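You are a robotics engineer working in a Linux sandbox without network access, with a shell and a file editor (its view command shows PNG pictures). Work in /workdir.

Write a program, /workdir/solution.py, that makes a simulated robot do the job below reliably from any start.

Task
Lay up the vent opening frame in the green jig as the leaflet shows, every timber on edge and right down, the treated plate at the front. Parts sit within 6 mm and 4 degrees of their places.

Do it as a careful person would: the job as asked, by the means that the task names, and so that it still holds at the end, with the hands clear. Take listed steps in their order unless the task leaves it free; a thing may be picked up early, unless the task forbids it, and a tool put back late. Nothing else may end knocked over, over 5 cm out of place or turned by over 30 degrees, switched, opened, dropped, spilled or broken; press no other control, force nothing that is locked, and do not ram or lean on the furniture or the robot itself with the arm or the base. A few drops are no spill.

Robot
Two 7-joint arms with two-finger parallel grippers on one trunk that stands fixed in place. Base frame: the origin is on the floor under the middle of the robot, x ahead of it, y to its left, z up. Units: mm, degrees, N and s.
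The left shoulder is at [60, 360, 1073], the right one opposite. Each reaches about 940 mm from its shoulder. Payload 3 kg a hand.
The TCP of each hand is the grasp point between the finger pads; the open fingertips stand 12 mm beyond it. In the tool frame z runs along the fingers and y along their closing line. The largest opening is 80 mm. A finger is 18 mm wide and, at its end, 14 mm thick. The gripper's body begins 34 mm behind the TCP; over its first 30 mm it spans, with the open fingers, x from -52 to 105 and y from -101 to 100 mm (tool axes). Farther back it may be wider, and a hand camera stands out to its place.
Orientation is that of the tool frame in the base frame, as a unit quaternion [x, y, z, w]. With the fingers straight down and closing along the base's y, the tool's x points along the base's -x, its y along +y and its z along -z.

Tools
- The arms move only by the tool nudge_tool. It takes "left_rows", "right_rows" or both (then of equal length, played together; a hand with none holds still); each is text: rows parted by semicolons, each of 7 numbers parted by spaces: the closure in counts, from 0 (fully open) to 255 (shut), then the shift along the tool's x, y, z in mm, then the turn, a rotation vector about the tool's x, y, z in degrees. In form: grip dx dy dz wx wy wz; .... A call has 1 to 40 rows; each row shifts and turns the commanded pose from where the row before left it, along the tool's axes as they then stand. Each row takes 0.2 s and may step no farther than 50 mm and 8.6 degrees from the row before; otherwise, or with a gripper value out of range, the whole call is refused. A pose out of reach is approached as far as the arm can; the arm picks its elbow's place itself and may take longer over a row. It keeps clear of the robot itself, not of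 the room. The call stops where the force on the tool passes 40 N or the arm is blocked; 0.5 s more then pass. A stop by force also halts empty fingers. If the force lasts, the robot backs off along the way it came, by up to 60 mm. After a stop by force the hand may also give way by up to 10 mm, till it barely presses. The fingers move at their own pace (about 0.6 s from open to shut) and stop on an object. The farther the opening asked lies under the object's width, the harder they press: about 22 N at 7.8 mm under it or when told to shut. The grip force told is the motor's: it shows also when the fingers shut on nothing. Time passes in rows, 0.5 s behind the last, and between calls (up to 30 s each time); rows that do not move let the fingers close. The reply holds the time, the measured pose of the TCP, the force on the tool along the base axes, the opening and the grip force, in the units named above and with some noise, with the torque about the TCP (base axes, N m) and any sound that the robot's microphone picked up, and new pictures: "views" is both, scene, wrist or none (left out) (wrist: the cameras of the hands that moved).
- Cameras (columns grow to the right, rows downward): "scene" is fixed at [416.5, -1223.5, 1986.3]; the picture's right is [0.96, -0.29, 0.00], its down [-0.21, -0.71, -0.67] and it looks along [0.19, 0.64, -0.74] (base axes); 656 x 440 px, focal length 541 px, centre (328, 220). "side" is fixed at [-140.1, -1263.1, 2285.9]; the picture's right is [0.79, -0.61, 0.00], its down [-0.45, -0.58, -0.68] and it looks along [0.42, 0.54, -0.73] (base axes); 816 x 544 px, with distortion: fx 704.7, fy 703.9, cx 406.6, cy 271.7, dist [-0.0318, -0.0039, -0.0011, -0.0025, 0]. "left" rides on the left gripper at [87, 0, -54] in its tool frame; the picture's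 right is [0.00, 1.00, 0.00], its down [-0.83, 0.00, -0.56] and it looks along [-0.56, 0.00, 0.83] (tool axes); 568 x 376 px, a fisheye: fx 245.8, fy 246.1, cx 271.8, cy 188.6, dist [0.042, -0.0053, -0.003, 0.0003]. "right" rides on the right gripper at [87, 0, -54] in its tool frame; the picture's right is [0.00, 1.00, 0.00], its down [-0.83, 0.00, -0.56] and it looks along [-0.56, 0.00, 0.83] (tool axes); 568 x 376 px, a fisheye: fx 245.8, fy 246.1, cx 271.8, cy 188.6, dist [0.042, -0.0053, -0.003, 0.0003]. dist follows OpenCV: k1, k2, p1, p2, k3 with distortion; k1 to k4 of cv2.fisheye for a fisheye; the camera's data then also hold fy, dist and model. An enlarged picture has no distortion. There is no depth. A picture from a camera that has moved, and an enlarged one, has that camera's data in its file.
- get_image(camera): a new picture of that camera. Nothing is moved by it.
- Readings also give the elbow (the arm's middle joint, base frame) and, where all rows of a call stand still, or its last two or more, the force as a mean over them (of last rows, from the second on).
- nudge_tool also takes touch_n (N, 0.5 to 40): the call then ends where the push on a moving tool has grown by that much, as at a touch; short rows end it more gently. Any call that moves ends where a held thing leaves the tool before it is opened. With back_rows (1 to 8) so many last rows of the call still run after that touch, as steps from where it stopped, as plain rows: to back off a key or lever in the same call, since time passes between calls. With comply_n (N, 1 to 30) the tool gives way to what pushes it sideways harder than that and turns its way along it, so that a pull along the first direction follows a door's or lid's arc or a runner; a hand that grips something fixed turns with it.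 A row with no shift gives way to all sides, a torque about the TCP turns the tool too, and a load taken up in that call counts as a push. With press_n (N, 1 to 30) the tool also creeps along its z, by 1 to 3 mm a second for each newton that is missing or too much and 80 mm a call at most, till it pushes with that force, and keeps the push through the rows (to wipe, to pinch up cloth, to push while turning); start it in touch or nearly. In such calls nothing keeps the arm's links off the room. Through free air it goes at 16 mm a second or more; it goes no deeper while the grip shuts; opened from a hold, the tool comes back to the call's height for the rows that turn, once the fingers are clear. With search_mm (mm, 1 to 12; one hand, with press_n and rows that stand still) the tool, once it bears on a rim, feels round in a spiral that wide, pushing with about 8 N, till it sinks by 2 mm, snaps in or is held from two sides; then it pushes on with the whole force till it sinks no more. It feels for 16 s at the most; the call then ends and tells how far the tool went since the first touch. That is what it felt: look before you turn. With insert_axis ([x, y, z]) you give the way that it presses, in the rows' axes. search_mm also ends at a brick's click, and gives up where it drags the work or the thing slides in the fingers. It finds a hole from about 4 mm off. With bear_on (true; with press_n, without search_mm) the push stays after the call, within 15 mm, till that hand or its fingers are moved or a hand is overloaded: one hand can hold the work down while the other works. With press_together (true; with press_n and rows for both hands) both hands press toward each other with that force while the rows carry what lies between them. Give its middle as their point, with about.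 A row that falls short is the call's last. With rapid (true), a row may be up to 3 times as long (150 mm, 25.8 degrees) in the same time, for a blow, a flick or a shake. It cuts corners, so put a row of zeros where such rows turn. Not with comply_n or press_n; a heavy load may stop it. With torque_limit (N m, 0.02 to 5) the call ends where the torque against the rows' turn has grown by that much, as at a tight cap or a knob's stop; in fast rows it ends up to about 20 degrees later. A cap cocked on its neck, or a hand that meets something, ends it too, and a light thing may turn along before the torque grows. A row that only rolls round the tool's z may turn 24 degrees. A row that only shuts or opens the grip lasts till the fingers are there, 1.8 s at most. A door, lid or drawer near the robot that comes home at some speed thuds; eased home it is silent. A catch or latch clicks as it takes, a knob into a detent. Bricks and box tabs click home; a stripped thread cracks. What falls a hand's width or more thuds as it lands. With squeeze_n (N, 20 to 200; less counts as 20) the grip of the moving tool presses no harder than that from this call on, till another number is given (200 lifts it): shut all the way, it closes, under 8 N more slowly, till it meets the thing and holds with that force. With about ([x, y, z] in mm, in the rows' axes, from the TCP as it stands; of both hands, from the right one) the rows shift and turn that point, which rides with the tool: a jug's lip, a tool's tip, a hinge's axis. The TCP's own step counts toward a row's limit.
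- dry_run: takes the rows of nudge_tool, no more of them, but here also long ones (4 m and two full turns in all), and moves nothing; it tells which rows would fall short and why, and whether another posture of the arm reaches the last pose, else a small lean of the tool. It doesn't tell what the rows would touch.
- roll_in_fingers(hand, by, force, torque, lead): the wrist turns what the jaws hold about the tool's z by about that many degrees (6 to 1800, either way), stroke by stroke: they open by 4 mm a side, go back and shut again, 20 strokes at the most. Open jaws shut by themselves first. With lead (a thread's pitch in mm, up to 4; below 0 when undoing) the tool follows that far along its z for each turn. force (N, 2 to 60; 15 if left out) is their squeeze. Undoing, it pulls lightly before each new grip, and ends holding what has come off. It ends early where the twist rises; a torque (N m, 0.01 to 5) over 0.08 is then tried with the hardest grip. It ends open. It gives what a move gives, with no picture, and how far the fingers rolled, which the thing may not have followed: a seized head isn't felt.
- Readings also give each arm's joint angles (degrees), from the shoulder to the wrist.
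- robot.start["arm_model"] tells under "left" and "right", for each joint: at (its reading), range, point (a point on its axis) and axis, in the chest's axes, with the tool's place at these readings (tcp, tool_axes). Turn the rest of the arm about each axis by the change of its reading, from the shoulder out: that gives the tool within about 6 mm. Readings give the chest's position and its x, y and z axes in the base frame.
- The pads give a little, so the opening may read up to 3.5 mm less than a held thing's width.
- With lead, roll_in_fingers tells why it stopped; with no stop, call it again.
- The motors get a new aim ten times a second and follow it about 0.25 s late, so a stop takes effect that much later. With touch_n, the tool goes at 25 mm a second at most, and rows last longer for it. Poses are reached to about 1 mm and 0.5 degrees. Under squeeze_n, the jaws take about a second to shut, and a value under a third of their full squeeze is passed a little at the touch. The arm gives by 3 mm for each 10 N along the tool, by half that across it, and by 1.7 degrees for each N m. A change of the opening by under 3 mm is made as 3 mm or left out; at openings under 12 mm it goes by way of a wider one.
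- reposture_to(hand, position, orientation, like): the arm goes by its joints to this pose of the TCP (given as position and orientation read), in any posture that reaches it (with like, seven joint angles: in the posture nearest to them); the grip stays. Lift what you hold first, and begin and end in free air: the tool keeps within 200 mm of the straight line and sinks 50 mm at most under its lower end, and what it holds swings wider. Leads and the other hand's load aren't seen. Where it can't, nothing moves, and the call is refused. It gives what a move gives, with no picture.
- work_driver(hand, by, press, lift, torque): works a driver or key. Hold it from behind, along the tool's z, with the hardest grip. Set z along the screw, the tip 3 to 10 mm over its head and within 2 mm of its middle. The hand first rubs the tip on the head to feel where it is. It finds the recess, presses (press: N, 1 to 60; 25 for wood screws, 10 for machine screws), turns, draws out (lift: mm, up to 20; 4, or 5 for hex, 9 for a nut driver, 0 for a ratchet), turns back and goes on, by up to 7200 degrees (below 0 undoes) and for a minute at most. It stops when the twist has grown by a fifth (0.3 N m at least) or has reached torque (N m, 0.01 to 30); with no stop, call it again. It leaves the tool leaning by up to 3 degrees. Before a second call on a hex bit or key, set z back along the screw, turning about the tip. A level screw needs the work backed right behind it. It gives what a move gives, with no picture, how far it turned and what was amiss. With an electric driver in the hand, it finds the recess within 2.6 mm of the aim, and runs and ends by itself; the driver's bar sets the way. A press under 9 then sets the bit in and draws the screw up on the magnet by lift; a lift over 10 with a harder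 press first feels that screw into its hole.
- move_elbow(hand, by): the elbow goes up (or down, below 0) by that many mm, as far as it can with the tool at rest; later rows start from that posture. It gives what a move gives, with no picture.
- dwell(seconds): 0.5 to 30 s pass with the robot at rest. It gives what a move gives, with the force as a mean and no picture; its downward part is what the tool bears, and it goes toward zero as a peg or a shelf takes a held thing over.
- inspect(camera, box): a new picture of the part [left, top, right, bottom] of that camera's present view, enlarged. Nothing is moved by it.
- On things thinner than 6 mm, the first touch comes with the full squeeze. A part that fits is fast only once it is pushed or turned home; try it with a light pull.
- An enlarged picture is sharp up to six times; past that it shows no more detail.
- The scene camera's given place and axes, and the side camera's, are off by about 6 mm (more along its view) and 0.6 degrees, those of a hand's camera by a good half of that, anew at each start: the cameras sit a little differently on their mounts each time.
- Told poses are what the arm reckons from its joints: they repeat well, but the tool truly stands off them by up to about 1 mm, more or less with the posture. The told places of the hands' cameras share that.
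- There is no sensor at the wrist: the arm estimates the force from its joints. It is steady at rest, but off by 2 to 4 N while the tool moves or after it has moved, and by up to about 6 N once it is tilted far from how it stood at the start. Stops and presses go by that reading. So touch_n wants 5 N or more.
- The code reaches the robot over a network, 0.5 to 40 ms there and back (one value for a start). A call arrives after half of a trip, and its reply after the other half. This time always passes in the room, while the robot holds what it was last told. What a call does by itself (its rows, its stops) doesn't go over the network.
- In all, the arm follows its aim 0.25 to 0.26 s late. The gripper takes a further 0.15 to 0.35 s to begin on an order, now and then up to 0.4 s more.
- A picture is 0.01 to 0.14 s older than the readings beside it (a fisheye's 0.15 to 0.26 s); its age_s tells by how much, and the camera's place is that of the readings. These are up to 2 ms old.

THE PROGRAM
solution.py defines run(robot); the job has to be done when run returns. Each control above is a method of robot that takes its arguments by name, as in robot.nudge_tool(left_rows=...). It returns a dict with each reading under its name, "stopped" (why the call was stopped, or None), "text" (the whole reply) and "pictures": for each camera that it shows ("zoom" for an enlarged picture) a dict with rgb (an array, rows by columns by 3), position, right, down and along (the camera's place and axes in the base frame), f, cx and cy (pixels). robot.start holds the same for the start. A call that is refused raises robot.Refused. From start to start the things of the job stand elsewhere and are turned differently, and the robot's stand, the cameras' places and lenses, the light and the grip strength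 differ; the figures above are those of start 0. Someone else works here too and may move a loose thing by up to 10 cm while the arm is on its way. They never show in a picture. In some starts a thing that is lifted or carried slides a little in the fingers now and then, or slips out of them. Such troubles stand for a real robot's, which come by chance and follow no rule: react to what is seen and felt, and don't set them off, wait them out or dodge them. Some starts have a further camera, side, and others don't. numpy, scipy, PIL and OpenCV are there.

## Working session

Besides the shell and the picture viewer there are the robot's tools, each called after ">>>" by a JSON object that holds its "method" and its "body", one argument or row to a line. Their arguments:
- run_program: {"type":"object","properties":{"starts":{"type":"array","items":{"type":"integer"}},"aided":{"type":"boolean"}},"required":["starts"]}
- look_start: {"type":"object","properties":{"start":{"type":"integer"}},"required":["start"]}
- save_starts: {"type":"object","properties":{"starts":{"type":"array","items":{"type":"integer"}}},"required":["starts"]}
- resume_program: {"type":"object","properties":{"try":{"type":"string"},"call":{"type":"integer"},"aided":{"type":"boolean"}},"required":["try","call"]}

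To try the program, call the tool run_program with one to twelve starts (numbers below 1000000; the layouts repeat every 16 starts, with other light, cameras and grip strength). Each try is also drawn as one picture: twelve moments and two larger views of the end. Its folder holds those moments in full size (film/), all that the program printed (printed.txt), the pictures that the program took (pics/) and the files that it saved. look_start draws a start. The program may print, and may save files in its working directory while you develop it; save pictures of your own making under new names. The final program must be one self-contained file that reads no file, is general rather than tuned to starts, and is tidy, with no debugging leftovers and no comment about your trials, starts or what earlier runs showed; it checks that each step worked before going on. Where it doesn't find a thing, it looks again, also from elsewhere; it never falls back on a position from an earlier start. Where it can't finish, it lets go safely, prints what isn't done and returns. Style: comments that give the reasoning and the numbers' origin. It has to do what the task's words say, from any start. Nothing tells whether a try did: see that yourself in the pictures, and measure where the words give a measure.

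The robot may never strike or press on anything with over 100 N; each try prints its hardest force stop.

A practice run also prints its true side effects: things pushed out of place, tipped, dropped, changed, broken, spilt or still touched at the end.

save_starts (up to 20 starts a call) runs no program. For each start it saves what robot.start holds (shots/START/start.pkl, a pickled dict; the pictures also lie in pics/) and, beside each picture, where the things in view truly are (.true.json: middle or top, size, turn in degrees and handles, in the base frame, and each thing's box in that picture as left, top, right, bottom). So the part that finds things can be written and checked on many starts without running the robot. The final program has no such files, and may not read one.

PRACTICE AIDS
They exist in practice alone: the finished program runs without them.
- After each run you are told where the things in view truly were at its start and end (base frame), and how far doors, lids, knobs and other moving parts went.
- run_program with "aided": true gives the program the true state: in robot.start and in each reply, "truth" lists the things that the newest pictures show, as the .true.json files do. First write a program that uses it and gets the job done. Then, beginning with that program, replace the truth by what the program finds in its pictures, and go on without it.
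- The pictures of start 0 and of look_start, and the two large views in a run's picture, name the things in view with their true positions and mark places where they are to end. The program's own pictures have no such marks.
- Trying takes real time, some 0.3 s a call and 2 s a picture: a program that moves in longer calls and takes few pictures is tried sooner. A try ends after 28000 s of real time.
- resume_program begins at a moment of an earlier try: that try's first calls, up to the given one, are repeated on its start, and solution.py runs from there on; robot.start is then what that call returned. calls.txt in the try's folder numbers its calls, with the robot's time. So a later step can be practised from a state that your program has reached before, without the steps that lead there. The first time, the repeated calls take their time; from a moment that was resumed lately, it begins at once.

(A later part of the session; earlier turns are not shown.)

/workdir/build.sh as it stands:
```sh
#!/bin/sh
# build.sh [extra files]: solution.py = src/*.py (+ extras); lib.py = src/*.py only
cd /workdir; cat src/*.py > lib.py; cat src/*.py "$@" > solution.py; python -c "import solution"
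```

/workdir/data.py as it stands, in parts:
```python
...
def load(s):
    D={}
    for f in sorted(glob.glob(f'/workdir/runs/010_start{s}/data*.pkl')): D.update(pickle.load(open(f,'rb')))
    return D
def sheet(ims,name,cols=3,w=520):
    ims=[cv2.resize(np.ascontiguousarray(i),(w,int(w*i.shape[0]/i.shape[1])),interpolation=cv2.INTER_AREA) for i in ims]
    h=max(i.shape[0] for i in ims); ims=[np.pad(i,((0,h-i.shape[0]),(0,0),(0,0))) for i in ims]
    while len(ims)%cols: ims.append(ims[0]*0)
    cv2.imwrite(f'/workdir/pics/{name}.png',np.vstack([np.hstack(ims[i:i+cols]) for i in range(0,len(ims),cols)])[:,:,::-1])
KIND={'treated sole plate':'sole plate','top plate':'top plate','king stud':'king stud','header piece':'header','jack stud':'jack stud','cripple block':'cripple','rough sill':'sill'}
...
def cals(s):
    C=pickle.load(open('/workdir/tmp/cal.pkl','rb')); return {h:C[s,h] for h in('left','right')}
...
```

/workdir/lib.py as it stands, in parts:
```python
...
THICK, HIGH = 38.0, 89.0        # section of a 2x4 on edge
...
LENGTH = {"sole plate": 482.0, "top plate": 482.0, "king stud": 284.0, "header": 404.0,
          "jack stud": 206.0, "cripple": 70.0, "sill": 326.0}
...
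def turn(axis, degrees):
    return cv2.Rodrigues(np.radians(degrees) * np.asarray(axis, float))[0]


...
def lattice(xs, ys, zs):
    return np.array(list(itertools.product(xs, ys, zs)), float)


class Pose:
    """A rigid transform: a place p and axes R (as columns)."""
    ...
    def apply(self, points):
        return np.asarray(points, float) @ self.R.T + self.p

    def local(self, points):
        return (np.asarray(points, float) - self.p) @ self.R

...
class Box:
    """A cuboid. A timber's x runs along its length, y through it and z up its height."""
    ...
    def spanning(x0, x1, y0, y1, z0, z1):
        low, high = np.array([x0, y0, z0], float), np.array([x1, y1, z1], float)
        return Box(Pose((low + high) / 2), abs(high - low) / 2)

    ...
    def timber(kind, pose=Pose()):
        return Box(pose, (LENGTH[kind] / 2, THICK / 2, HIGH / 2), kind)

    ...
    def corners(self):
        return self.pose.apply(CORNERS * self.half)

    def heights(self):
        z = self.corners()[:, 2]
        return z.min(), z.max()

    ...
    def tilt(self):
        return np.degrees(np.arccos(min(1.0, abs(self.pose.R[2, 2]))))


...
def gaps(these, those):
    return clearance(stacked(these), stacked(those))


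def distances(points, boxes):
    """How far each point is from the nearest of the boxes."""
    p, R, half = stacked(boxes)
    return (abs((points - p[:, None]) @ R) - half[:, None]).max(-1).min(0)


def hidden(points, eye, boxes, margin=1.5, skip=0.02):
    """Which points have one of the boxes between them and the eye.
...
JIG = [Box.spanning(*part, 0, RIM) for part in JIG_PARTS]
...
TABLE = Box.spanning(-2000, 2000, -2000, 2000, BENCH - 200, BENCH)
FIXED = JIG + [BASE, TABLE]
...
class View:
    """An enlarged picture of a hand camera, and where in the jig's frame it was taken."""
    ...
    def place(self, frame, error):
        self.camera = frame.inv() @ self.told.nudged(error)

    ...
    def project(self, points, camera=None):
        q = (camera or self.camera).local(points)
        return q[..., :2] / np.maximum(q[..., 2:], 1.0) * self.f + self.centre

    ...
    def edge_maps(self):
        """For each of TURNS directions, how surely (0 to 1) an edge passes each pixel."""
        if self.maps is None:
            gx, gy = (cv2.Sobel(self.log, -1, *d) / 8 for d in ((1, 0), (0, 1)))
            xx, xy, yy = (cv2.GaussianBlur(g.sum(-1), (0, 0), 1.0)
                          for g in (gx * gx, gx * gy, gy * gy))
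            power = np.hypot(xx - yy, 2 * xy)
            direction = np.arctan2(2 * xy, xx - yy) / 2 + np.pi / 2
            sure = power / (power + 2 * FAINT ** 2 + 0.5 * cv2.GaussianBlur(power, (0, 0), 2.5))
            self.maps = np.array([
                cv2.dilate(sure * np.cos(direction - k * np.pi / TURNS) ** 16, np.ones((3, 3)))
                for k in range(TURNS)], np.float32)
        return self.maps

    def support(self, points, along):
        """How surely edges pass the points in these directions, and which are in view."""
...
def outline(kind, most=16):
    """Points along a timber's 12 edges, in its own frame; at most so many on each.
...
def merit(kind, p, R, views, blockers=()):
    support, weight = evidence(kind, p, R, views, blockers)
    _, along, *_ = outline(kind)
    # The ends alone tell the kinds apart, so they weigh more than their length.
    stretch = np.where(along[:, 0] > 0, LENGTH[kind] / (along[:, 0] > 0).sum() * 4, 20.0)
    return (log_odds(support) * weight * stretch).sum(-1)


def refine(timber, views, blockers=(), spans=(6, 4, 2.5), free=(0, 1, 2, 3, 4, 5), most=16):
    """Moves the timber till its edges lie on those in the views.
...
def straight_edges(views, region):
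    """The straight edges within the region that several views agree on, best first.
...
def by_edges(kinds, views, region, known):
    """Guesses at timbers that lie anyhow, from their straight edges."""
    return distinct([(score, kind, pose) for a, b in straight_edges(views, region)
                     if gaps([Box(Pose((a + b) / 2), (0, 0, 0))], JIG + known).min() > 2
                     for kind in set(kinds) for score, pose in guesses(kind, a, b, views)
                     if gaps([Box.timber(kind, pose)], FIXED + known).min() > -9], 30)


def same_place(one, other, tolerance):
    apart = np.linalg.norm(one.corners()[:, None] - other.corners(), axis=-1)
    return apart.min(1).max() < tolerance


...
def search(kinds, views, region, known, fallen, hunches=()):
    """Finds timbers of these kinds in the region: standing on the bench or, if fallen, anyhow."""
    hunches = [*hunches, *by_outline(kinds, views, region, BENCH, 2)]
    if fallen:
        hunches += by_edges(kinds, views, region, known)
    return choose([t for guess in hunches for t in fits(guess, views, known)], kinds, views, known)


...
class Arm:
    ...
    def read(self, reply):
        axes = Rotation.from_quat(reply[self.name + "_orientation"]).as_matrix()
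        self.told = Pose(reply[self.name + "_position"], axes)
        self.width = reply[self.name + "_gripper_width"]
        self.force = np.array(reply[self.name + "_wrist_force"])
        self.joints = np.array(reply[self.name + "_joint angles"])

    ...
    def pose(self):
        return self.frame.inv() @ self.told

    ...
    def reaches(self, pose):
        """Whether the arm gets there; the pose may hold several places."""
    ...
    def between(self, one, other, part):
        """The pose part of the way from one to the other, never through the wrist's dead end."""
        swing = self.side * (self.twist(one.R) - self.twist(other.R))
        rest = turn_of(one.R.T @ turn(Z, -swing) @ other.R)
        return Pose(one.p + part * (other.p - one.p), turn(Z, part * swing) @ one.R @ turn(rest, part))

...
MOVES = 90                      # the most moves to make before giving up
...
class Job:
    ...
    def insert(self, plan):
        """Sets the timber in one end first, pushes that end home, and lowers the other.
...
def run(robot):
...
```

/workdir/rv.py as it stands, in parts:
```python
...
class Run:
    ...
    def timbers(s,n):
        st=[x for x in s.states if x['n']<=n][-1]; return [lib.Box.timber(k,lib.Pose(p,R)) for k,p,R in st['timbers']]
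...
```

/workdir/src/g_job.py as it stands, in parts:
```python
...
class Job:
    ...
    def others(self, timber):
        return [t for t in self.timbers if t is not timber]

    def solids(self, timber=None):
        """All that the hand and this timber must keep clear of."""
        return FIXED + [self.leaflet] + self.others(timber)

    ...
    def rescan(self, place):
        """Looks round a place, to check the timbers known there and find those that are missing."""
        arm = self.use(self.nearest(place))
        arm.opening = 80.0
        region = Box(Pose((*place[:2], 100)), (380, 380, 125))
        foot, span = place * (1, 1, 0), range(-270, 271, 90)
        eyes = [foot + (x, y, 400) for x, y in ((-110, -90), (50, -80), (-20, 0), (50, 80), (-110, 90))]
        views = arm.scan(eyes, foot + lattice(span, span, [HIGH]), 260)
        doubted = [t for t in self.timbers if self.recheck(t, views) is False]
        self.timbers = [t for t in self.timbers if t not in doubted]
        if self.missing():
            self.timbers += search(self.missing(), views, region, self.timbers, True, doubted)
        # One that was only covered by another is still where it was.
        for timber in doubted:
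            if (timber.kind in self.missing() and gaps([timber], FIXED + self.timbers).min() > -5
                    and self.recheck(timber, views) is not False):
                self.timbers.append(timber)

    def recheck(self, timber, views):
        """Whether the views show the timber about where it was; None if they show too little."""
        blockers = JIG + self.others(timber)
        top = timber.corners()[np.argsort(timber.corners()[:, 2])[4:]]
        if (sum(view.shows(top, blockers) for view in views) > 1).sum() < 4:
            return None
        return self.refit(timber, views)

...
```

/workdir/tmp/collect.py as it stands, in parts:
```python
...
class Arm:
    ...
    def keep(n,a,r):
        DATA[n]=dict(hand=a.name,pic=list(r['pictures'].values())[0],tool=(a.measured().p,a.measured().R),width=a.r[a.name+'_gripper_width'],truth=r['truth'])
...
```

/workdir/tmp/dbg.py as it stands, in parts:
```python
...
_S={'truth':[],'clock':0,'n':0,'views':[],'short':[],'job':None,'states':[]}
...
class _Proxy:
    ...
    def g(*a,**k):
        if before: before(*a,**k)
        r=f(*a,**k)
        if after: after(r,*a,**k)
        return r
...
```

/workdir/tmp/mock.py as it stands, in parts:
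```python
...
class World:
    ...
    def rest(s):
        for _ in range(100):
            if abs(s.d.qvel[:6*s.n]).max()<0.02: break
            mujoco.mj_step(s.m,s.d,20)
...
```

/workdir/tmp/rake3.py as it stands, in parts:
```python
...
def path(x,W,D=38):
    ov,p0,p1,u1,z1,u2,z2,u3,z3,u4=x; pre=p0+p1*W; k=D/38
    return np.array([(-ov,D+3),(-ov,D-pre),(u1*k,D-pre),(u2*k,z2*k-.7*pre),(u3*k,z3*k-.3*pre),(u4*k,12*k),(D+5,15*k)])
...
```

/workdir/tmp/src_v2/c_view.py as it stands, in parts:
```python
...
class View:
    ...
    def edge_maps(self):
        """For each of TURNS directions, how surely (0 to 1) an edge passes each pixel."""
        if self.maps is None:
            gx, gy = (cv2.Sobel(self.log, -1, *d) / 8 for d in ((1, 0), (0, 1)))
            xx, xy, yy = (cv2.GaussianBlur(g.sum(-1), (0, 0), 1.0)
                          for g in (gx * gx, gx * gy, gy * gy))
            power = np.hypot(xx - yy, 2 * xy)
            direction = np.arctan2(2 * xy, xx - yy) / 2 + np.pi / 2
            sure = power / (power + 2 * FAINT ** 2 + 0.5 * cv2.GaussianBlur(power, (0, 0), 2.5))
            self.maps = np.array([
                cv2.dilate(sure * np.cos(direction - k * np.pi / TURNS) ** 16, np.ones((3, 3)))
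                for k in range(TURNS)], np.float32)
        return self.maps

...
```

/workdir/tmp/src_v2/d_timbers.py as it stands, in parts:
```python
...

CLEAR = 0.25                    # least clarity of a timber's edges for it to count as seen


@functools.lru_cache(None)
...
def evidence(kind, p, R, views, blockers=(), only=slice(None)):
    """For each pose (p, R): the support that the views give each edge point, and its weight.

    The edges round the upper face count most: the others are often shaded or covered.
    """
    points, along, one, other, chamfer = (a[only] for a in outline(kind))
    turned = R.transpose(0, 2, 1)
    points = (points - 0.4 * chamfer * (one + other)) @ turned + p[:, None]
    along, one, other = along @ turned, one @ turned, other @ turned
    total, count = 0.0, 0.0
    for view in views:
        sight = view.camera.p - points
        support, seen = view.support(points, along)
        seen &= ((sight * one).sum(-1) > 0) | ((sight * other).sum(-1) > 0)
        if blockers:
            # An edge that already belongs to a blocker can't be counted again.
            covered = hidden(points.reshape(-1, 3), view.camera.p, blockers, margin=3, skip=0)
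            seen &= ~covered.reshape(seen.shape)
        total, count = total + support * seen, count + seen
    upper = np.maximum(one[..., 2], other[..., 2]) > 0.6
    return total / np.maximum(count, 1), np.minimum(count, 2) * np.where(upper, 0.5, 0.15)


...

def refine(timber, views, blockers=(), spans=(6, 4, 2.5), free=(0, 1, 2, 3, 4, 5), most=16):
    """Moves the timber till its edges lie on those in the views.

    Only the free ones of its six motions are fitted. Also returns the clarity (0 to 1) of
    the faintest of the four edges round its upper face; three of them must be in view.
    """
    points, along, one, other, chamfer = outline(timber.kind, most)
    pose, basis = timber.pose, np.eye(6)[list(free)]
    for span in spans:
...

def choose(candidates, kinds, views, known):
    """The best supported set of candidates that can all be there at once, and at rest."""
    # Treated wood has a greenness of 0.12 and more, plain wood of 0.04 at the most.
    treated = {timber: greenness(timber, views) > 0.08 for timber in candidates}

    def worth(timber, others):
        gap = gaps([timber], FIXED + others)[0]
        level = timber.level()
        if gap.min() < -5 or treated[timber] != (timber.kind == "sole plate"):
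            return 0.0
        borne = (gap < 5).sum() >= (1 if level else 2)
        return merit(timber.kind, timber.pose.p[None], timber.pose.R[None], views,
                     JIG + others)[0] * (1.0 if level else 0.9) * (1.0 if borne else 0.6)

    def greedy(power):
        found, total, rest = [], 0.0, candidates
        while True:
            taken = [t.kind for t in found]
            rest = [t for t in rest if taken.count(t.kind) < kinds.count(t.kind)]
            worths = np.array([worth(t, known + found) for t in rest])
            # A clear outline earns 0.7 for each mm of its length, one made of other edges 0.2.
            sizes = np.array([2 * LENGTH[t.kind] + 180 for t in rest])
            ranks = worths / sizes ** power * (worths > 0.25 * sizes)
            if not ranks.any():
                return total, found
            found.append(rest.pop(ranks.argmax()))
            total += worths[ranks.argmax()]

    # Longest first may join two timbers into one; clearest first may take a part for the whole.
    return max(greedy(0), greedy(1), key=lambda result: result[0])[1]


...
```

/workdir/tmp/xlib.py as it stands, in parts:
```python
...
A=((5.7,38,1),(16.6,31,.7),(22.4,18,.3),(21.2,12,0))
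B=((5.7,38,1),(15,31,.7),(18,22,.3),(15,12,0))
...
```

View /workdir/pics/a.png

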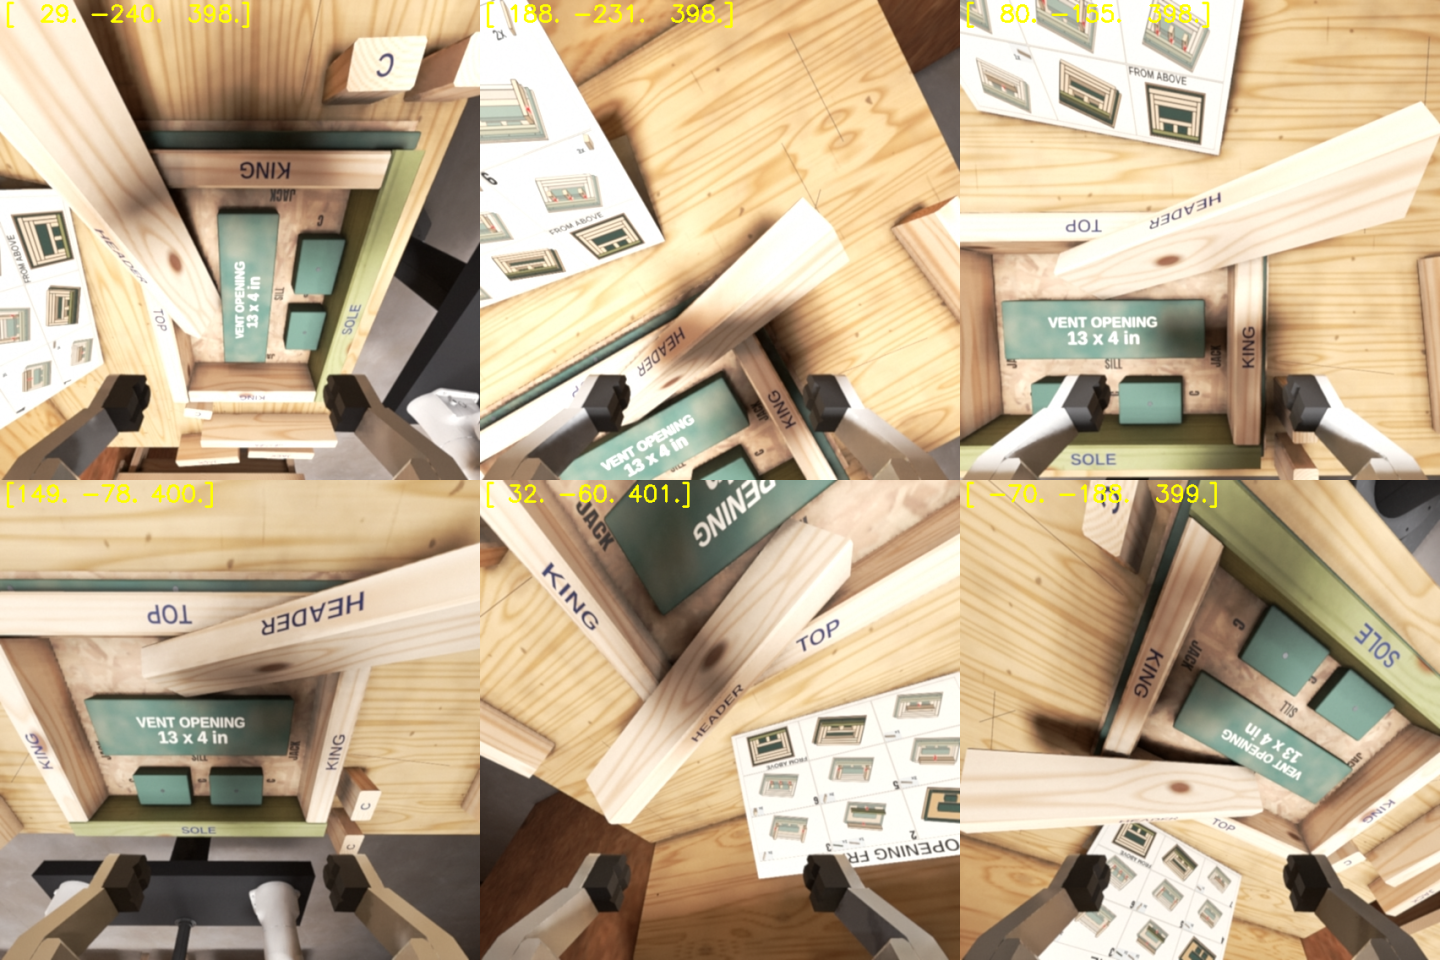

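```bash
cd /workdir; cat > tmp/p43.py <<'E'
import sys; sys.path.insert(0,'/workdir')
from rv import *
from lib import *
import time
np.set_printoptions(suppress=True,precision=2,linewidth=200)
r=Run('043_start43'); VV=r.between(0,1000); T=r.timbers(1000); K=[t for t in T if not(t.kind=='header' and t.pose.p[1]<0)]
p=np.array([853,-306,936.])-(711,-150,818)
C=[Pose(p,turn(Z,103)@turn(Y,a)@turn(X,b)) for a in range(-38,39) for b in(np.degrees(np.arccos(np.cos(np.radians(38))/np.cos(np.radians(a))))*np.array([-1,1]))]
m=merit('header',np.array([c.p for c in C]),np.array([c.R for c in C]),VV,JIG+K); g=Box.timber('header',C[np.nanargmax(m)]); g,c=refine(g,VV,JIG+K)
size=2*404+180
print(g.pose.p,g.tilt(),g.heights(),c,'pitch',np.degrees(np.arcsin(g.pose.R[2,0])),gaps([g],FIXED+K).round())
for V,pl in((VV[:5],(140,-150)),(VV[5:],(40,-100))):
    print('merit',merit('header',g.pose.p[None],g.pose.R[None],V,JIG+K)/size,refine(g,V,JIG+K)[1])
    for top in(225,320):
        reg=Box.spanning(pl[0]-380,pl[0]+380,pl[1]-380,pl[1]+380,-25,top); t0=time.time()
        E=straight_edges(V,reg); d=[abs(abs(g.pose.local(np.array(e)))[:,1:]-g.half[1:]).max() for e in E]
        H=by_edges(['header'],V,reg,K)
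        print(top,len(E),[(i,round(x),round(np.linalg.norm(E[i][0]-E[i][1]))) for i,x in enumerate(d) if x<10],[(i,round(np.linalg.norm(h.corners()[:,None]-g.corners(),axis=-1).min(1).max())) for i,h in enumerate(H) if same_place(h,g,40)],[(f.pose.p,round(f.tilt())) for f in search(['header'],V,reg,K,True)],round(time.time()-t0))
E
OMP_NUM_THREADS=1 python tmp/p43.py
```

```text
[ 141.53 -156.54  118.05] 38.32489817917226 (np.float64(-1.305555211936607), np.float64(237.40073842449794)) 0.3147895126815208 pitch -21.796858750961228 [[244.  56. 197.  58.  -2. 134. 134.  -1.  17. 255. 144. 190. 421. 489. 525. 249. 205.  -3. 159.  -2.]]
merit [0.07] 0.34134501093692743
225 150 [(3, 3, 219), (9, 6, 148), (13, 10, 107), (29, 5, 93), (50, 6, 124), (55, 3, 186), (56, 5, 95), (76, 5, 181), (93, 4, 55)] [] [] 7
320 150 [(3, 3, 219), (9, 6, 148), (13, 10, 107), (30, 5, 93), (51, 6, 124), (56, 3, 186), (57, 5, 95), (77, 5, 181), (95, 4, 55)] [] [] 8
merit [-0.] 0.2869479188982111
225 150 [(1, 7, 282), (131, 3, 64), (136, 3, 97), (139, 9, 72), (149, 10, 42)] [(17, 8)] [(array([-223.05,  -72.07,   79.97]), 90)] 6
320 150 [(1, 7, 282), (135, 3, 64), (140, 3, 97), (143, 9, 72)] [(22, 8)] [(array([-223.05,  -72.07,   79.97]), 90)] 7
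```

```bash
cd /workdir; cat >> rv.py <<'E'
def dots(v,t,B=()):
    im=v.rgb.copy(); P,A,one,other,ch=lib.outline(t.kind,32); R=t.pose.R; P=t.pose.apply(P-0.4*ch*(one+other)); s,seen=v.support(P,A@R.T); sight=v.camera.p-P
    seen&=((sight*(one@R.T)).sum(1)>0)|((sight*(other@R.T)).sum(1)>0); seen&=~lib.hidden(P,v.camera.p,B,margin=3,skip=0)
    for q,x in zip(v.project(P)[seen],s[seen]): cv2.circle(im,tuple(q.astype(int).tolist()),3,(255,0,0) if x<.15 else (255,200,0) if x<.4 else (0,160,0),-1)
    return im
E
cat > tmp/p43b.py <<'E'
exec(open('/workdir/tmp/p43.py').read().split('for V,pl')[0])
print(VV[0].rgb.shape,np.percentile(VV[2].rgb.reshape(-1,3),[5,50,95],axis=0))
sheet([dots(v,g,JIG+K) for v in VV[1:4]]+[(v.edge_maps().max(0)[...,None]*[255,255,255]).astype(np.uint8) for v in VV[1:4]],'a',3,500)
E
OMP_NUM_THREADS=1 python tmp/p43b.py
```

```text
[ 141.53 -156.54  118.05] 38.32489817917226 (np.float64(-1.305555211936607), np.float64(237.40073842449794)) 0.3147895126815208 pitch -21.796858750961228 [[244.  56. 197.  58.  -2. 134. 134.  -1.  17. 255. 144. 190. 421. 489. 525. 249. 205.  -3. 159.  -2.]]
(568, 568, 3) [[ 86.  77.  56.]
 [238. 210. 167.]
 [255. 255. 252.]]
```

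View /workdir/pics/a.png

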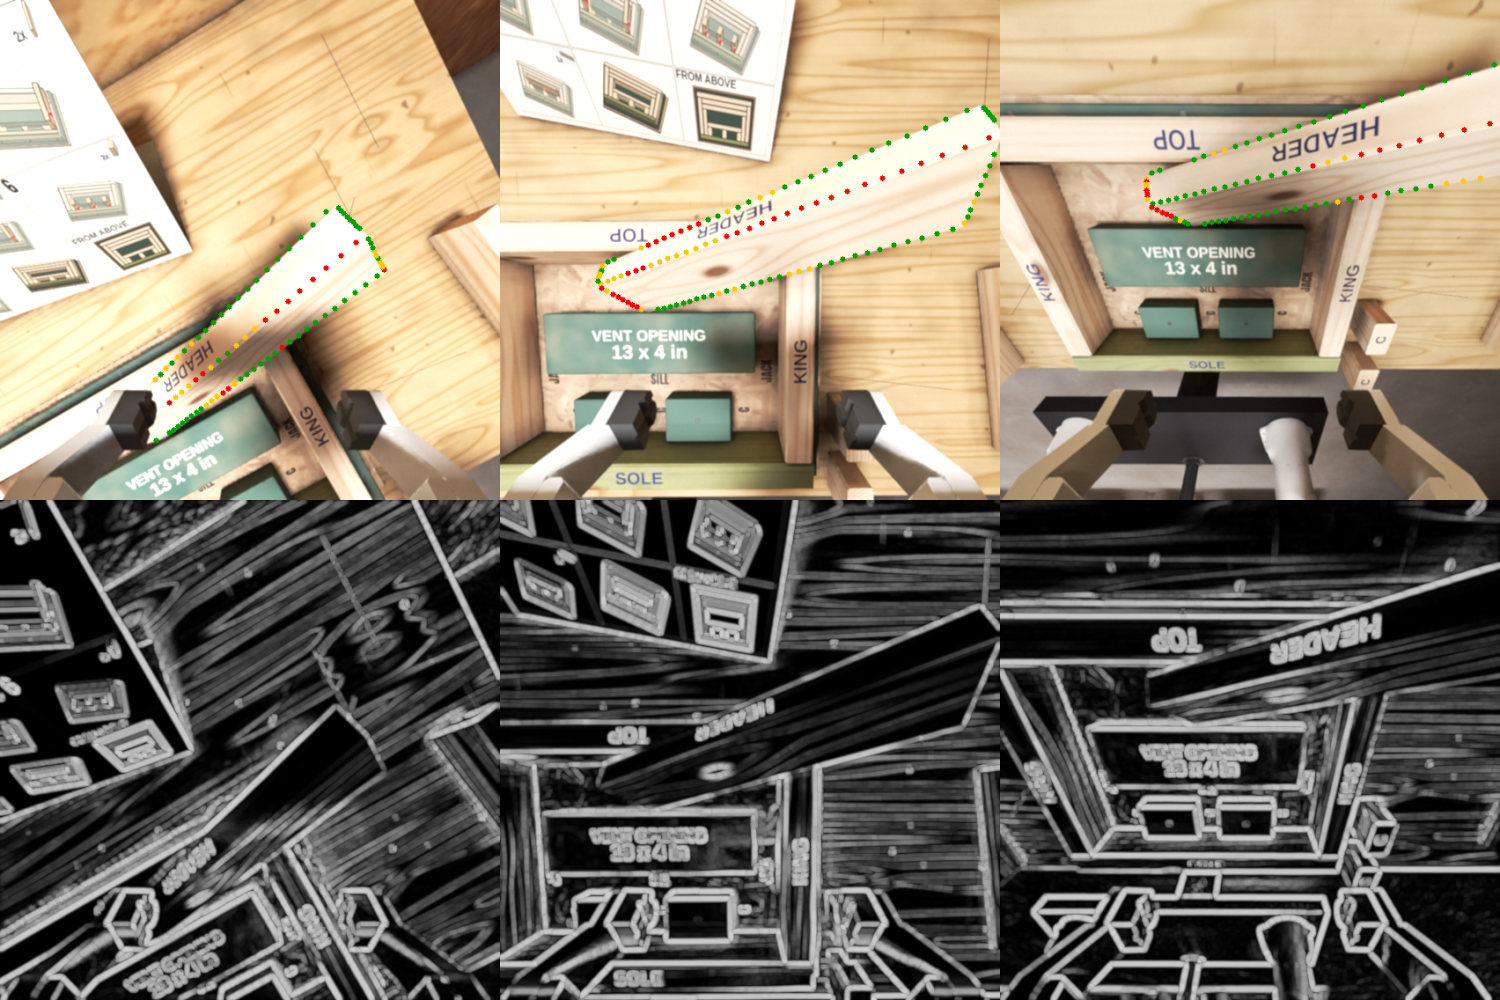

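```bash
cd /workdir; python - <<'E'
def sub(p,a,b):
    s=open(p).read(); assert s.count(a)==1,(p,a,s.count(a)); open(p,'w').write(s.replace(a,b))
p='src/d_timbers.py'
sub(p,'''    The edges round the upper face count most: the others are often shaded or covered.
''','''    The edges round the upper face count most: the others are often shaded or covered. A ridge
    between two faces that take the light alike shows only where it is part of the silhouette.
''')
sub(p,'''    total, count = 0.0, 0.0
    for view in views:
        sight = view.camera.p - points
        support, seen = view.support(points, along)
        seen &= ((sight * one).sum(-1) > 0) | ((sight * other).sum(-1) > 0)
''','''    total, count, contrast = 0.0, 0.0, (one - other)[..., 2] ** 2
    for view in views:
        sight = view.camera.p - points
        support, seen = view.support(points, along)
        first, second = (sight * one).sum(-1) > 0, (sight * other).sum(-1) > 0
        seen &= first | second
''')
sub(p,'''        total, count = total + support * seen, count + seen
    upper = np.maximum(one[..., 2], other[..., 2]) > 0.6
    return total / np.maximum(count, 1), ''','''        seen = seen * np.where(first & second, np.minimum(1.3 * contrast, 1), 1)
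        total, count = total + support * seen, count + seen
    upper = np.maximum(one[..., 2], other[..., 2]) > 0.6
    return total / (count + 1e-9), ''')
sub(p,'''    if blockers:
        # A joint with a flush neighbour may hardly show, and is given the benefit of the doubt.
        flush = distances(pose.apply(points + 5 * (one + other)) - 9 * Z, blockers) < 0
        hits = np.maximum(hits, 0.3 * looks * flush)
''','''    # A ridge, or a joint with a flush neighbour, may hardly show: it has the benefit of the doubt.
    flush = distances(pose.apply(points + 5 * (one + other)) - 9 * Z, [TABLE, *blockers]) < 0
    hits = np.maximum(hits, 0.3 * looks * (flush | (abs((one - other) @ pose.R[2]) < 0.5)))
''')
sub(p,'''def choose(candidates''','''def at_rest(timber, solids):
    """Whether the timber's middle lies over the places where it touches the solids."""
    skin = lattice(*(np.linspace(-half, half, int(half / 4)) for half in timber.half))
    skin = timber.pose.apply(skin[(abs(skin) > timber.half - 1).any(1)])
    feet = skin[distances(skin, solids) < 6, :2].astype(np.float32)
    return len(feet) > 0 and cv2.pointPolygonTest(cv2.convexHull(feet), timber.pose.p[:2], True) > -12


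def choose(candidates''')
sub(p,'''        gap = gaps([timber], FIXED + others)[0]
        level = timber.level()
        if gap.min() < -5 or treated[timber] != (timber.kind == "sole plate"):
            return 0.0
        borne = (gap < 5).sum() >= (1 if level else 2)
        return merit(timber.kind, timber.pose.p[None], timber.pose.R[None], views,
                     JIG + others)[0] * (1.0 if level else 0.9) * (1.0 if borne else 0.6)
''','''        if gaps([timber], FIXED + others).min() < -5 or treated[timber] != (timber.kind == "sole plate"):
            return 0.0
        earned = backing(timber, views, JIG + others) * (1.0 if timber.level() else 0.9)
        return earned if earned < BACKED or at_rest(timber, FIXED + others) else 0.4 * earned
''')
sub(p,'''            # A clear outline earns 0.7 for each mm of its length, one made of other edges 0.2.
            sizes = np.array([2 * LENGTH[t.kind] + 180 for t in rest])
            ranks = worths / sizes ** power * (worths > 0.25 * sizes)
            if not ranks.any():
                return total, found
            found.append(rest.pop(ranks.argmax()))
            total += worths[ranks.argmax()]
''','''            sizes = np.array([girth(t.kind) for t in rest])
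            ranks = worths * sizes ** power * (worths > BACKED)
            if not ranks.any():
                return total, found
            found.append(rest.pop(ranks.argmax()))
            total += (worths * sizes)[ranks.argmax()]
''')
sub(p,'max(greedy(0), greedy(1),','max(greedy(1), greedy(0),')
sub(p,'''def refine(timber''','''def girth(kind):
    return 2 * (LENGTH[kind] + HIGH)


def backing(timber, views, blockers):
    """The merit for each mm of outline: 0.7 if that is clear, up to 0.2 if it is made of other edges."""
    return merit(timber.kind, timber.pose.p[None], timber.pose.R[None], views, blockers)[0] / girth(timber.kind)


def refine(timber''')
sub(p,'''for it to count as seen
''','''for it to count as seen
BACKED = 0.25                   # least backing for it to count as found
''')
p='src/g_job.py'
sub(p,'region = Box(Pose((*place[:2], 100)), (380, 380, 125))','region = Box(Pose((*place[:2], 140)), (380, 380, 165))')
sub(p,'lattice(span, span, [HIGH]), 260)','lattice(span, span, [HIGH]), 320)')
sub(p,'''        doubted = [t for t in self.timbers if self.recheck(t, views) is False]
''','''        doubted = [t for t in self.timbers if self.recheck(t, views) is False
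                   or backing(t, views, JIG + self.others(t)) < -0.15]
''')
E
./build.sh; sed -i 's/for top in(225,320)/for top in(305,)/' tmp/p43.py; OMP_NUM_THREADS=1 python tmp/p43.py; cat t_sur.py | head -30; cat t_mess.py | head -30; ls runs/00[48]*/ runs/009* | head -30
```

```text
[ 141.53 -156.54  118.05] 38.32489817917226 (np.float64(-1.305555211936607), np.float64(237.40073842449794)) 0.35824110129791675 pitch -21.796858750961228 [[244.  56. 197.  58.  -2. 134. 134.  -1.  17. 255. 144. 190. 421. 489. 525. 249. 205.  -3. 159.  -2.]]
merit [0.21] 0.3849615482474441
305 150 [(3, 3, 219), (9, 6, 148), (13, 10, 107), (30, 5, 93), (51, 6, 124), (56, 3, 186), (57, 5, 95), (77, 5, 181), (95, 4, 55)] [(15, 12)] [] 8
merit [0.17] 0.33925544837346444
305 150 [(1, 7, 282), (135, 3, 64), (140, 3, 97), (143, 9, 72)] [] [] 8
from lib import *; from data import *; import time,sys
np.set_printoptions(suppress=True,linewidth=200)
for s in map(int,sys.argv[2:]):
    D=load(s); cal=cals(s); ims=[]
    for h,sg in(('right',-1),('left',1)):
        t=time.time()
        V=[view(D,f'sur{h}{i}',cal) for i in range(4)]
        T={str(x):x for i in range(4) for x in D[f'sur{h}{i}']['truth'] if x['name'] in KIND and (x['centre'][1]+150)*sg>0}.values()
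        kinds=['top plate','king stud','king stud','header','header','jack stud','jack stud','cripple','cripple','cripple','sill']
        F=search(kinds,V,Box.spanning(-400,400,sg*270,sg*720,BENCH-5,140),[],sys.argv[1]=='1')
        out=[]
        for b in F:
            x=min(T,key=lambda x:np.linalg.norm(np.array(x['centre'])-J0-b.pose.p)); d=b.pose.p+J0-x['centre']
            ok=LENGTH[KIND[x['name']]]==LENGTH[b.kind] and np.linalg.norm(d)<4 and b.tilt()<4
            out.append(f"{b.kind[:3]} {b.score:.0f}"+('' if ok else f" BAD{d.round()} t{b.tilt():.0f}"))
        print(s,h[0],len(T),round(time.time()-t),' | '.join(out))
        ims+=[draw(V[1],F),np.dstack([V[1].edge_maps().max(0)*255]*3).astype(np.uint8)]
    sheet(ims,'a',2,800)
from lib import *; from data import *; import time,sys
np.set_printoptions(suppress=True,linewidth=200)
ims=[]
for s in map(int,sys.argv[1:]):
    D=load(s); cal=cals(s)
    for k in (1,2,4,5):
        if f'mess{k}_0' not in D: continue
        t=time.time(); V=[view(D,f'mess{k}_{i}',cal) for i in range(5)]
        T=list({str(x):x for i in range(5) for x in D[f'mess{k}_{i}']['truth'] if x['name'] in KIND}.values())
        mid=np.mean([v.camera.p for v in V],0)*[1,1,0]+[0,(50 if D[f'mess{k}_0']['hand']=='right' else -50),0]
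        known=[]; lost=[]
        for x in T:
            c=np.array(x['centre'])-J0+[-1,0,0]
            if x['tilt']==0 and abs(c[2]-26)<1.5 and x['name']!='': known.append(Box.timber(KIND[x['name']],Pose(c,turn(Z,x['yaw']))))
            elif (abs(c-mid)[:2]<200).all(): lost.append((KIND[x['name']],c,x['tilt']))
        if not lost: continue
        F=search([l[0] for l in lost],V,Box(Pose(mid+[0,0,90]),(380,380,115)),known,True)
        out=[]
        for kind,c,tilt in lost:
            b=min([b for b in F if LENGTH[b.kind]==LENGTH[kind]],key=lambda b:np.linalg.norm(b.pose.p-c),default=None)
            out.append(f'{kind[:3]} t{tilt} '+('MISSING' if b is None else f'{b.score:.0f} d{np.linalg.norm(b.pose.p-c):.0f} dt{b.tilt()-min(tilt,180-tilt):.0f}'+(' BAD' if np.linalg.norm(b.pose.p-c)>6 else '')))
        print(s,k,round(time.time()-t),' | '.join(out),flush=True)
        if any('BAD' in o or 'MISS' in o for o in out):
            im=draw(V[0],F,im=draw(V[0],known,(0,0,255))); cv2.putText(im,f'{s} {k}',(5,25),0,1,(255,255,0),2); cv2.imwrite(f'pics/m{s}_{k}.png',im[:,:,::-1])
runs/004_start4/:
L0f.pkl
L0z.pkl
L1f.pkl
L1z.pkl
L2f.pkl
L2z.pkl
L3f.pkl
L3z.pkl
L4f.pkl
L4z.pkl
L5f.pkl
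L5z.pkl
L6f.pkl
L6z.pkl
L7f.pkl
L7z.pkl
R0f.pkl
R0z.pkl
R1f.pkl
R1z.pkl
R2f.pkl
R2z.pkl
R3f.pkl
R3z.pkl
R4f.pkl
R4z.pkl
R5f.pkl
R5z.pkl
R6f.pkl
```

```bash
cd /workdir; head -12 data.py; ls -d runs/008*; cat > tmp/reg.py <<'E'
# perception regression: (views, known, lost truth) cases -> found / missed / ghosts
import sys; sys.path.insert(0,'/workdir')
import os,pickle,time,numpy as np,lib,rv
from lib import *; from data import *
np.set_printoptions(suppress=True,linewidth=200,precision=2)
J=np.array([711,-150,818.])
def old():
    for d in sorted(glob.glob('/workdir/runs/008_start*')):
        s=int(d.split('start')[1]); D=load(s); cal=cals(s)
        for k in (1,2,4,5):
            if f'mess{k}_0' not in D: continue
            V=[view(D,f'mess{k}_{i}',cal) for i in range(5)]
            T=list({str(x):x for i in range(5) for x in D[f'mess{k}_{i}']['truth'] if x['name'] in KIND}.values())
            mid=np.mean([v.camera.p for v in V],0)*[1,1,0]+[0,(50 if D[f'mess{k}_0']['hand']=='right' else -50),0]
            known=[]; lost=[]
            for x in T:
                c=np.array(x['centre'])-J
                if x['tilt']==0 and abs(c[2]-26)<1.5: known.append(Box.timber(KIND[x['name']],Pose(c,turn(Z,x['yaw']))))
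                elif (abs(c-mid)[:2]<200).all(): lost.append((KIND[x['name']],c,x['tilt']))
            if lost: yield f'8_{s}_{k}',V,known,lost,mid
def saved():
    for f in sorted(glob.glob('/workdir/tmp/cases/*.pkl')):
        c=pickle.load(open(f,'rb')); V=[]
        for d in c['views']:
            rgb=cv2.imdecode(d['png'],1)[:,:,::-1].copy(); v=View(dict(d['meta'],rgb=rgb),d['tcp'],d['opening'],Pose(*d['frame']),d['error']); v.rgb=rgb; V.append(v)
        yield os.path.basename(f)[:-4],V,[Box.timber(k,Pose(p,R)) for k,p,R in c['known']],c['lost'],c['mid']
def harvest(run):
    """Saves each rescan of a run whose scene has a timber that is not standing."""
    r=rv.Run(run); idx=[i for i,d in enumerate(r.views) if 'rescan' in d['stack']]; os.makedirs('/workdir/tmp/cases',exist_ok=True); last=None
    for g in [idx[i:i+5] for i in range(0,len(idx)-4,5)]:
        ds=[r.views[i] for i in g]; T=list({str(x):x for d in ds for x in d['truth'] if x['name'] in KIND}.values()); known=r.timbers(ds[0]['n']); lost=[]; keep=[]
        mid=np.mean([Pose(*d['frame']).local(d['tcp']) for d in ds],0)*[1,1,0]
        for x in T:
            c=np.array(x['centre'])-J; up=x['tilt'] in(0,1,179,180)
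            m=[t for t in known if t.kind==KIND[x['name']] and np.linalg.norm(t.pose.p-c)<5 and t.tilt()<2 and up]
            if m: keep.append(m[0])
            elif (abs(c-mid)[:2]<260).all(): lost.append((KIND[x['name']],c,x['tilt']))
        key=str([(k,(c/15).round()) for k,c,_ in lost])
        if lost and key!=last:
            last=key; pickle.dump(dict(views=[dict(d,png=np.fromfile(r.files[i],np.uint8),truth=None) for d,i in zip(ds,g)],known=[(t.kind,t.pose.p,t.pose.R) for t in keep],lost=lost,mid=mid),open(f'/workdir/tmp/cases/{run[:3]}_{run.split("start")[1]}_{ds[0]["n"]}.pkl','wb'))
def test(cases,part=0,parts=1,only=None):
    n=bad=0; B=[]; t0=time.time()
    for i,(name,V,known,lost,mid) in enumerate(cases):
        if i%parts!=part or only and name not in only: continue
        F=search([l[0] for l in lost],V,Box(Pose(mid+[0,0,140]),(380,380,165)),known,True); out=[]; wrong=False
        for kind,c,tilt in lost:
            b=min([b for b in F if b.kind==kind],key=lambda b:np.linalg.norm(b.pose.p-c),default=None); n+=1
            e=b is None or np.linalg.norm(b.pose.p-c)>6 or abs(min(b.tilt(),180-b.tilt())-min(tilt,180-tilt))>5; bad+=e; wrong|=e
            bk=b and backing(b,V,JIG+known+[f for f in F if f is not b])
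            if not e: B.append(bk)
            out.append(f'{kind[:3]} t{tilt} {c.round()} '+('MISSING' if b is None else f'b{bk:.2f} d{np.linalg.norm(b.pose.p-c):.0f} t{b.tilt():.0f}'+' BAD'*int(e)))
        if wrong or only: print(name,' | '.join(out),flush=True)
    print('cases',n,'bad',bad,'backing',np.percentile(B or [0],[0,10,50]),f'{time.time()-t0:.0f}s')
if __name__=='__main__':
    import itertools
    if sys.argv[1]=='harvest': [harvest(r) for r in sys.argv[2:]]
    elif sys.argv[1]=='only': test(itertools.chain(old() if any(a[:2]=='8_' for a in sys.argv) else [],saved()),only=sys.argv[2:])
    else: test(itertools.chain(old() if 'old' in sys.argv[1] else [],saved() if 'new' in sys.argv[1] else []),int(sys.argv[2]),2)
E
cat > tmp/reg.sh <<'E'
cd /workdir; export OMP_NUM_THREADS=1; (python tmp/reg.py ${1:-oldnew} 0 > tmp/r0.txt 2>&1 & python tmp/reg.py ${1:-oldnew} 1 > tmp/r1.txt 2>&1; wait); cat tmp/r0.txt tmp/r1.txt | cut -c1-200
E
python tmp/reg.py harvest 042_start0 043_start43; ls tmp/cases; sh tmp/reg.sh
```

```text
import pickle,glob,numpy as np,cv2
def load(s):
    D={}
    for f in sorted(glob.glob(f'/workdir/runs/010_start{s}/data*.pkl')): D.update(pickle.load(open(f,'rb')))
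    return D
def sheet(ims,name,cols=3,w=520):
    ims=[cv2.resize(np.ascontiguousarray(i),(w,int(w*i.shape[0]/i.shape[1])),interpolation=cv2.INTER_AREA) for i in ims]
    h=max(i.shape[0] for i in ims); ims=[np.pad(i,((0,h-i.shape[0]),(0,0),(0,0))) for i in ims]
    while len(ims)%cols: ims.append(ims[0]*0)
    cv2.imwrite(f'/workdir/pics/{name}.png',np.vstack([np.hstack(ims[i:i+cols]) for i in range(0,len(ims),cols)])[:,:,::-1])
KIND={'treated sole plate':'sole plate','top plate':'top plate','king stud':'king stud','header piece':'header','jack stud':'jack stud','cripple block':'cripple','rough sill':'sill'}
def pinhole(c,f=230,n=640):
runs/008_start0
runs/008_start1
runs/008_start2
runs/008_start3
runs/008_start4
runs/008_start5
runs/008_start6
runs/008_start8
042_0_159.pkl
042_0_206.pkl
043_43_4.pkl
Traceback (most recent call last):
  File "/workdir/tmp/reg.py", line 58, in <module>
    else: test(itertools.chain(old() if 'old' in sys.argv[1] else [],saved() if 'new' in sys.argv[1] else []),int(sys.argv[2]),2)
          ~~~~^^^^^^^^^^^^^^^^^^^^^^^^^^^^^^^^^^^^^^^^^^^^^^^^^^^^^^^^^^^^^^^^^^^^^^^^^^^^^^^^^^^^^^^^^^^^^^^^^^^^^^^^^^^^^^^^^^^
  File "/workdir/tmp/reg.py", line 43, in test
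    for i,(name,V,known,lost,mid) in enumerate(cases):
                                     ~~~~~~~~~^^^^^^^
  File "/workdir/tmp/reg.py", line 9, in old
    s=int(d.split('start')[1]); D=load(s); cal=cals(s)
                                               ~~~~^^^
  File "/workdir/data.py", line 26, in cals
    C=pickle.load(open('/workdir/tmp/cal.pkl','rb')); return {h:C[s,h] for h in('left','right')}
                                                                ~^^^^^
KeyError: (2, 'left')
8_0_4 top t0 [-116. -119.   83.] b0.68 d2 t0 | hea t70 [ -73. -243.   60.] b0.75 d1 t71 | cri t90 [-115. -311.   17.] MISSING
Traceback (most recent call last):
  File "/workdir/tmp/reg.py", line 58, in <module>
    else: test(itertools.chain(old() if 'old' in sys.argv[1] else [],saved() if 'new' in sys.argv[1] else []),int(sys.argv[2]),2)
          ~~~~^^^^^^^^^^^^^^^^^^^^^^^^^^^^^^^^^^^^^^^^^^^^^^^^^^^^^^^^^^^^^^^^^^^^^^^^^^^^^^^^^^^^^^^^^^^^^^^^^^^^^^^^^^^^^^^^^^^
  File "/workdir/tmp/reg.py", line 43, in test
    for i,(name,V,known,lost,mid) in enumerate(cases):
                                     ~~~~~~~~~^^^^^^^
  File "/workdir/tmp/reg.py", line 9, in old
    s=int(d.split('start')[1]); D=load(s); cal=cals(s)
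                                               ~~~~^^^
  File "/workdir/data.py", line 26, in cals
    C=pickle.load(open('/workdir/tmp/cal.pkl','rb')); return {h:C[s,h] for h in('left','right')}
                                                                ~^^^^^
KeyError: (2, 'left')
```

```bash
cd /workdir; sed -i "s#runs/008_start\*#runs/010_start*#" tmp/reg.py; ls -d runs/010*; time sh tmp/reg.sh
```

```text
runs/010_start0
runs/010_start1
runs/010_start10
runs/010_start13
runs/010_start3
runs/010_start5
runs/010_start6
runs/010_start9
8_3_5 sol t90 [-79. 247.  57.] b0.66 d1 t90 | kin t90 [-96. 376.   1.] b0.33 d393 t90 BAD | jac t90 [-23. 351.  39.] MISSING
8_9_1 top t62 [  -9. -330.   18.] b0.68 d2 t67 BAD | kin t90 [ 124. -414.    1.] b0.50 d1 t90 | cri t90 [ -92. -416.    1.] b0.34 d4 t90 | cri t90 [-227. -423.    1.] b0.64 d1 t90
8_9_5 sol t90 [-76. 163.  57.] MISSING | jac t0 [-67. 175. 121.] MISSING
cases 25 bad 5 backing [0.34 0.49 0.67] 107s
8_0_4 top t0 [-116. -119.   83.] b0.68 d2 t0 | hea t70 [ -73. -243.   60.] b0.75 d1 t71 | cri t90 [-115. -311.   17.] MISSING
8_10_5 kin t60 [-60. 186.  58.] b0.65 d1 t60 | jac t90 [-92. 341.  85.] MISSING
8_9_4 top t62 [  -9. -330.   18.] b0.60 d2 t67 BAD | hea t4 [ -97. -313.   96.] b0.72 d1 t4 | cri t90 [ -92. -416.    1.] b0.67 d135 t90 BAD | cri t90 [-227. -423.    1.] b0.67 d1 t90
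043_43_4 top t3 [164.   0.  45.] MISSING | hea t38 [ 142. -156.  118.] MISSING
cases 24 bad 6 backing [0.4  0.49 0.68] 99s
real	1m47.392s
user	3m24.546s
sys	0m0.914s
```

```bash
cd /workdir; cp lib.py tmp/lib_keep.py; for a in 0.3 0.6; do python - $a <<'E'
import sys
s=open('tmp/lib_keep.py').read()
s=s.replace("gx, gy = (cv2.Sobel(self.log, -1, *d) / 8",f"gx, gy = (cv2.Sobel(self.log + {sys.argv[1]} * (np.exp(self.log) / 267) ** 6, -1, *d) / 8")
open('lib.py','w').write(s)
E
echo == $a; sh tmp/reg.sh | grep -v '^8_' ; grep -ho '^8_[0-9_]*' tmp/r0.txt tmp/r1.txt | tr '\n' ' '; OMP_NUM_THREADS=1 python tmp/p43.py | tail -4 | cut -c1-30,110-; done; cp tmp/lib_keep.py lib.py
```

```text
== 0.3
cases 25 bad 4 backing [0.34 0.5  0.67] 110s
043_43_4 top t3 [164.   0.  45.] MISSING | hea t38 [ 142. -156.  118.] b0.37 d1 t38
cases 24 bad 4 backing [0.37 0.49 0.71] 101s
8_3_5 8_9_1 8_9_5 8_10_5 8_9_4 merit [0.34] 0.384961548247444
305 150 [(3, 3, 219), (6, 6, 1 6, 123), (92, 3, 59), (100, 9, 202)] [(1, 3), (13, 25)] [(array([ 141.55, -156.79,  117.95]), 38)] 8
merit [0.29] 0.339255448373464
305 150 [(1, 7, 282), (72, 6, 
== 0.6
cases 25 bad 4 backing [0.34 0.5  0.69] 117s
043_43_4 top t3 [164.   0.  45.] MISSING | hea t38 [ 142. -156.  118.] b0.44 d1 t38
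cases 24 bad 4 backing [0.44 0.49 0.73] 107s
8_3_5 8_9_1 8_9_5 8_10_5 8_9_4 merit [0.4] 0.3849615482474441
305 150 [(2, 3, 219), (9, 6, 1, 7, 93), (37, 6, 123), (92, 3, 59)] [(1, 3), (14, 25)] [(array([ 141.55, -156.79,  117.95]), 38)] 10
merit [0.35] 0.339255448373464
305 150 [(1, 7, 282), (11, 6, [] 9
```

```bash
cd /workdir; python - <<'E'
def sub(p,a,b):
    s=open(p).read(); assert s.count(a)==1,(p,a,s.count(a)); open(p,'w').write(s.replace(a,b))
p='src/c_view.py'
sub(p,'''            gx, gy = (cv2.Sobel(self.log, -1, *d) / 8 for d in ((1, 0), (0, 1)))
''','''            # Pale wood in bright light comes out nearly white, so the highlights are spread.
            tones = self.log + 0.5 * (np.exp(self.log) / 267) ** 6
            gx, gy = (cv2.Sobel(tones, -1, *d) / 8 for d in ((1, 0), (0, 1)))
''')
E
./build.sh; sed -i 's/{b.score:.0f}/{backing(b,V,JIG+[f for f in F if f is not b]):.2f}/; s/^    sheet(ims.*//; s/kinds=\[.top plate.,/kinds=["sole plate","top plate",/' t_sur.py; export OMP_NUM_THREADS=1; (python t_sur.py 0 0 1 3 5 > tmp/r0.txt & python t_sur.py 0 6 9 10 13 > tmp/r1.txt; wait); cat tmp/r0.txt tmp/r1.txt
```

```text
0 r 6 5 top 0.80 | hea 0.85 | kin 0.84 | sil 0.68 | cri 0.88 | cri 0.75
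0 l 6 5 sol 0.79 | hea 0.84 | kin 0.81 | jac 0.76 | jac 0.63 | cri 0.85
1 r 6 5 top 0.73 | hea 0.79 | kin 0.83 | sil 0.49 | cri 0.86 | cri 0.76
1 l 6 5 hea 0.85 | sol 0.72 | kin 0.80 | jac 0.73 | jac 0.69 | cri 0.82
3 r 6 5 top 0.76 | hea 0.86 | kin 0.82 | sil 0.67 | cri 0.75 | cri 0.75
3 l 6 5 sol 0.71 | hea 0.81 | kin 0.72 | jac 0.70 | jac 0.64 | cri 0.79
5 r 6 4 hea 0.89 | top 0.75 | kin 0.84 | sil 0.72 | cri 0.80 | cri 0.75
5 l 6 4 sol 0.69 | hea 0.78 | kin 0.73 | jac 0.68 | jac 0.60 | cri 0.80
6 r 6 5 top 0.81 | hea 0.86 | kin 0.85 | sil 0.65 | cri 0.90 | cri 0.80
6 l 6 5 hea 0.80 | sol 0.68 | kin 0.74 | jac 0.77 | jac 0.69 | cri 0.63
9 r 6 5 top 0.85 | hea 0.82 | kin 0.84 | sil 0.66 | cri 0.87 | cri 0.80
9 l 6 5 kin 0.85 | cri 0.79 | hea 0.80 | jac 0.68 | sol 0.67 | jac 0.60
10 r 6 5 top 0.80 | hea 0.84 | kin 0.88 | sil 0.70 | cri 0.83 | cri 0.78
10 l 6 5 sol 0.73 | hea 0.87 | kin 0.78 | jac 0.73 | jac 0.59 | cri 0.89
13 r 6 4 hea 0.87 | kin 0.87 | cri 0.85 | top 0.78 | cri 0.76 | sil 0.70
13 l 6 4 sol 0.79 | hea 0.84 | kin 0.76 | jac 0.78 | jac 0.68 | cri 0.84
```

```bash
cd /workdir; cat > tmp/x.py <<'E'
_S.update(drops=4,moves=1,chance={'':0.35}); MOVES=48
E
./build.sh tmp/dbg.py tmp/x.py; df -h . | tail -1
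```

```text
/dev/vda        252G  2.5G   79G   4% /
```

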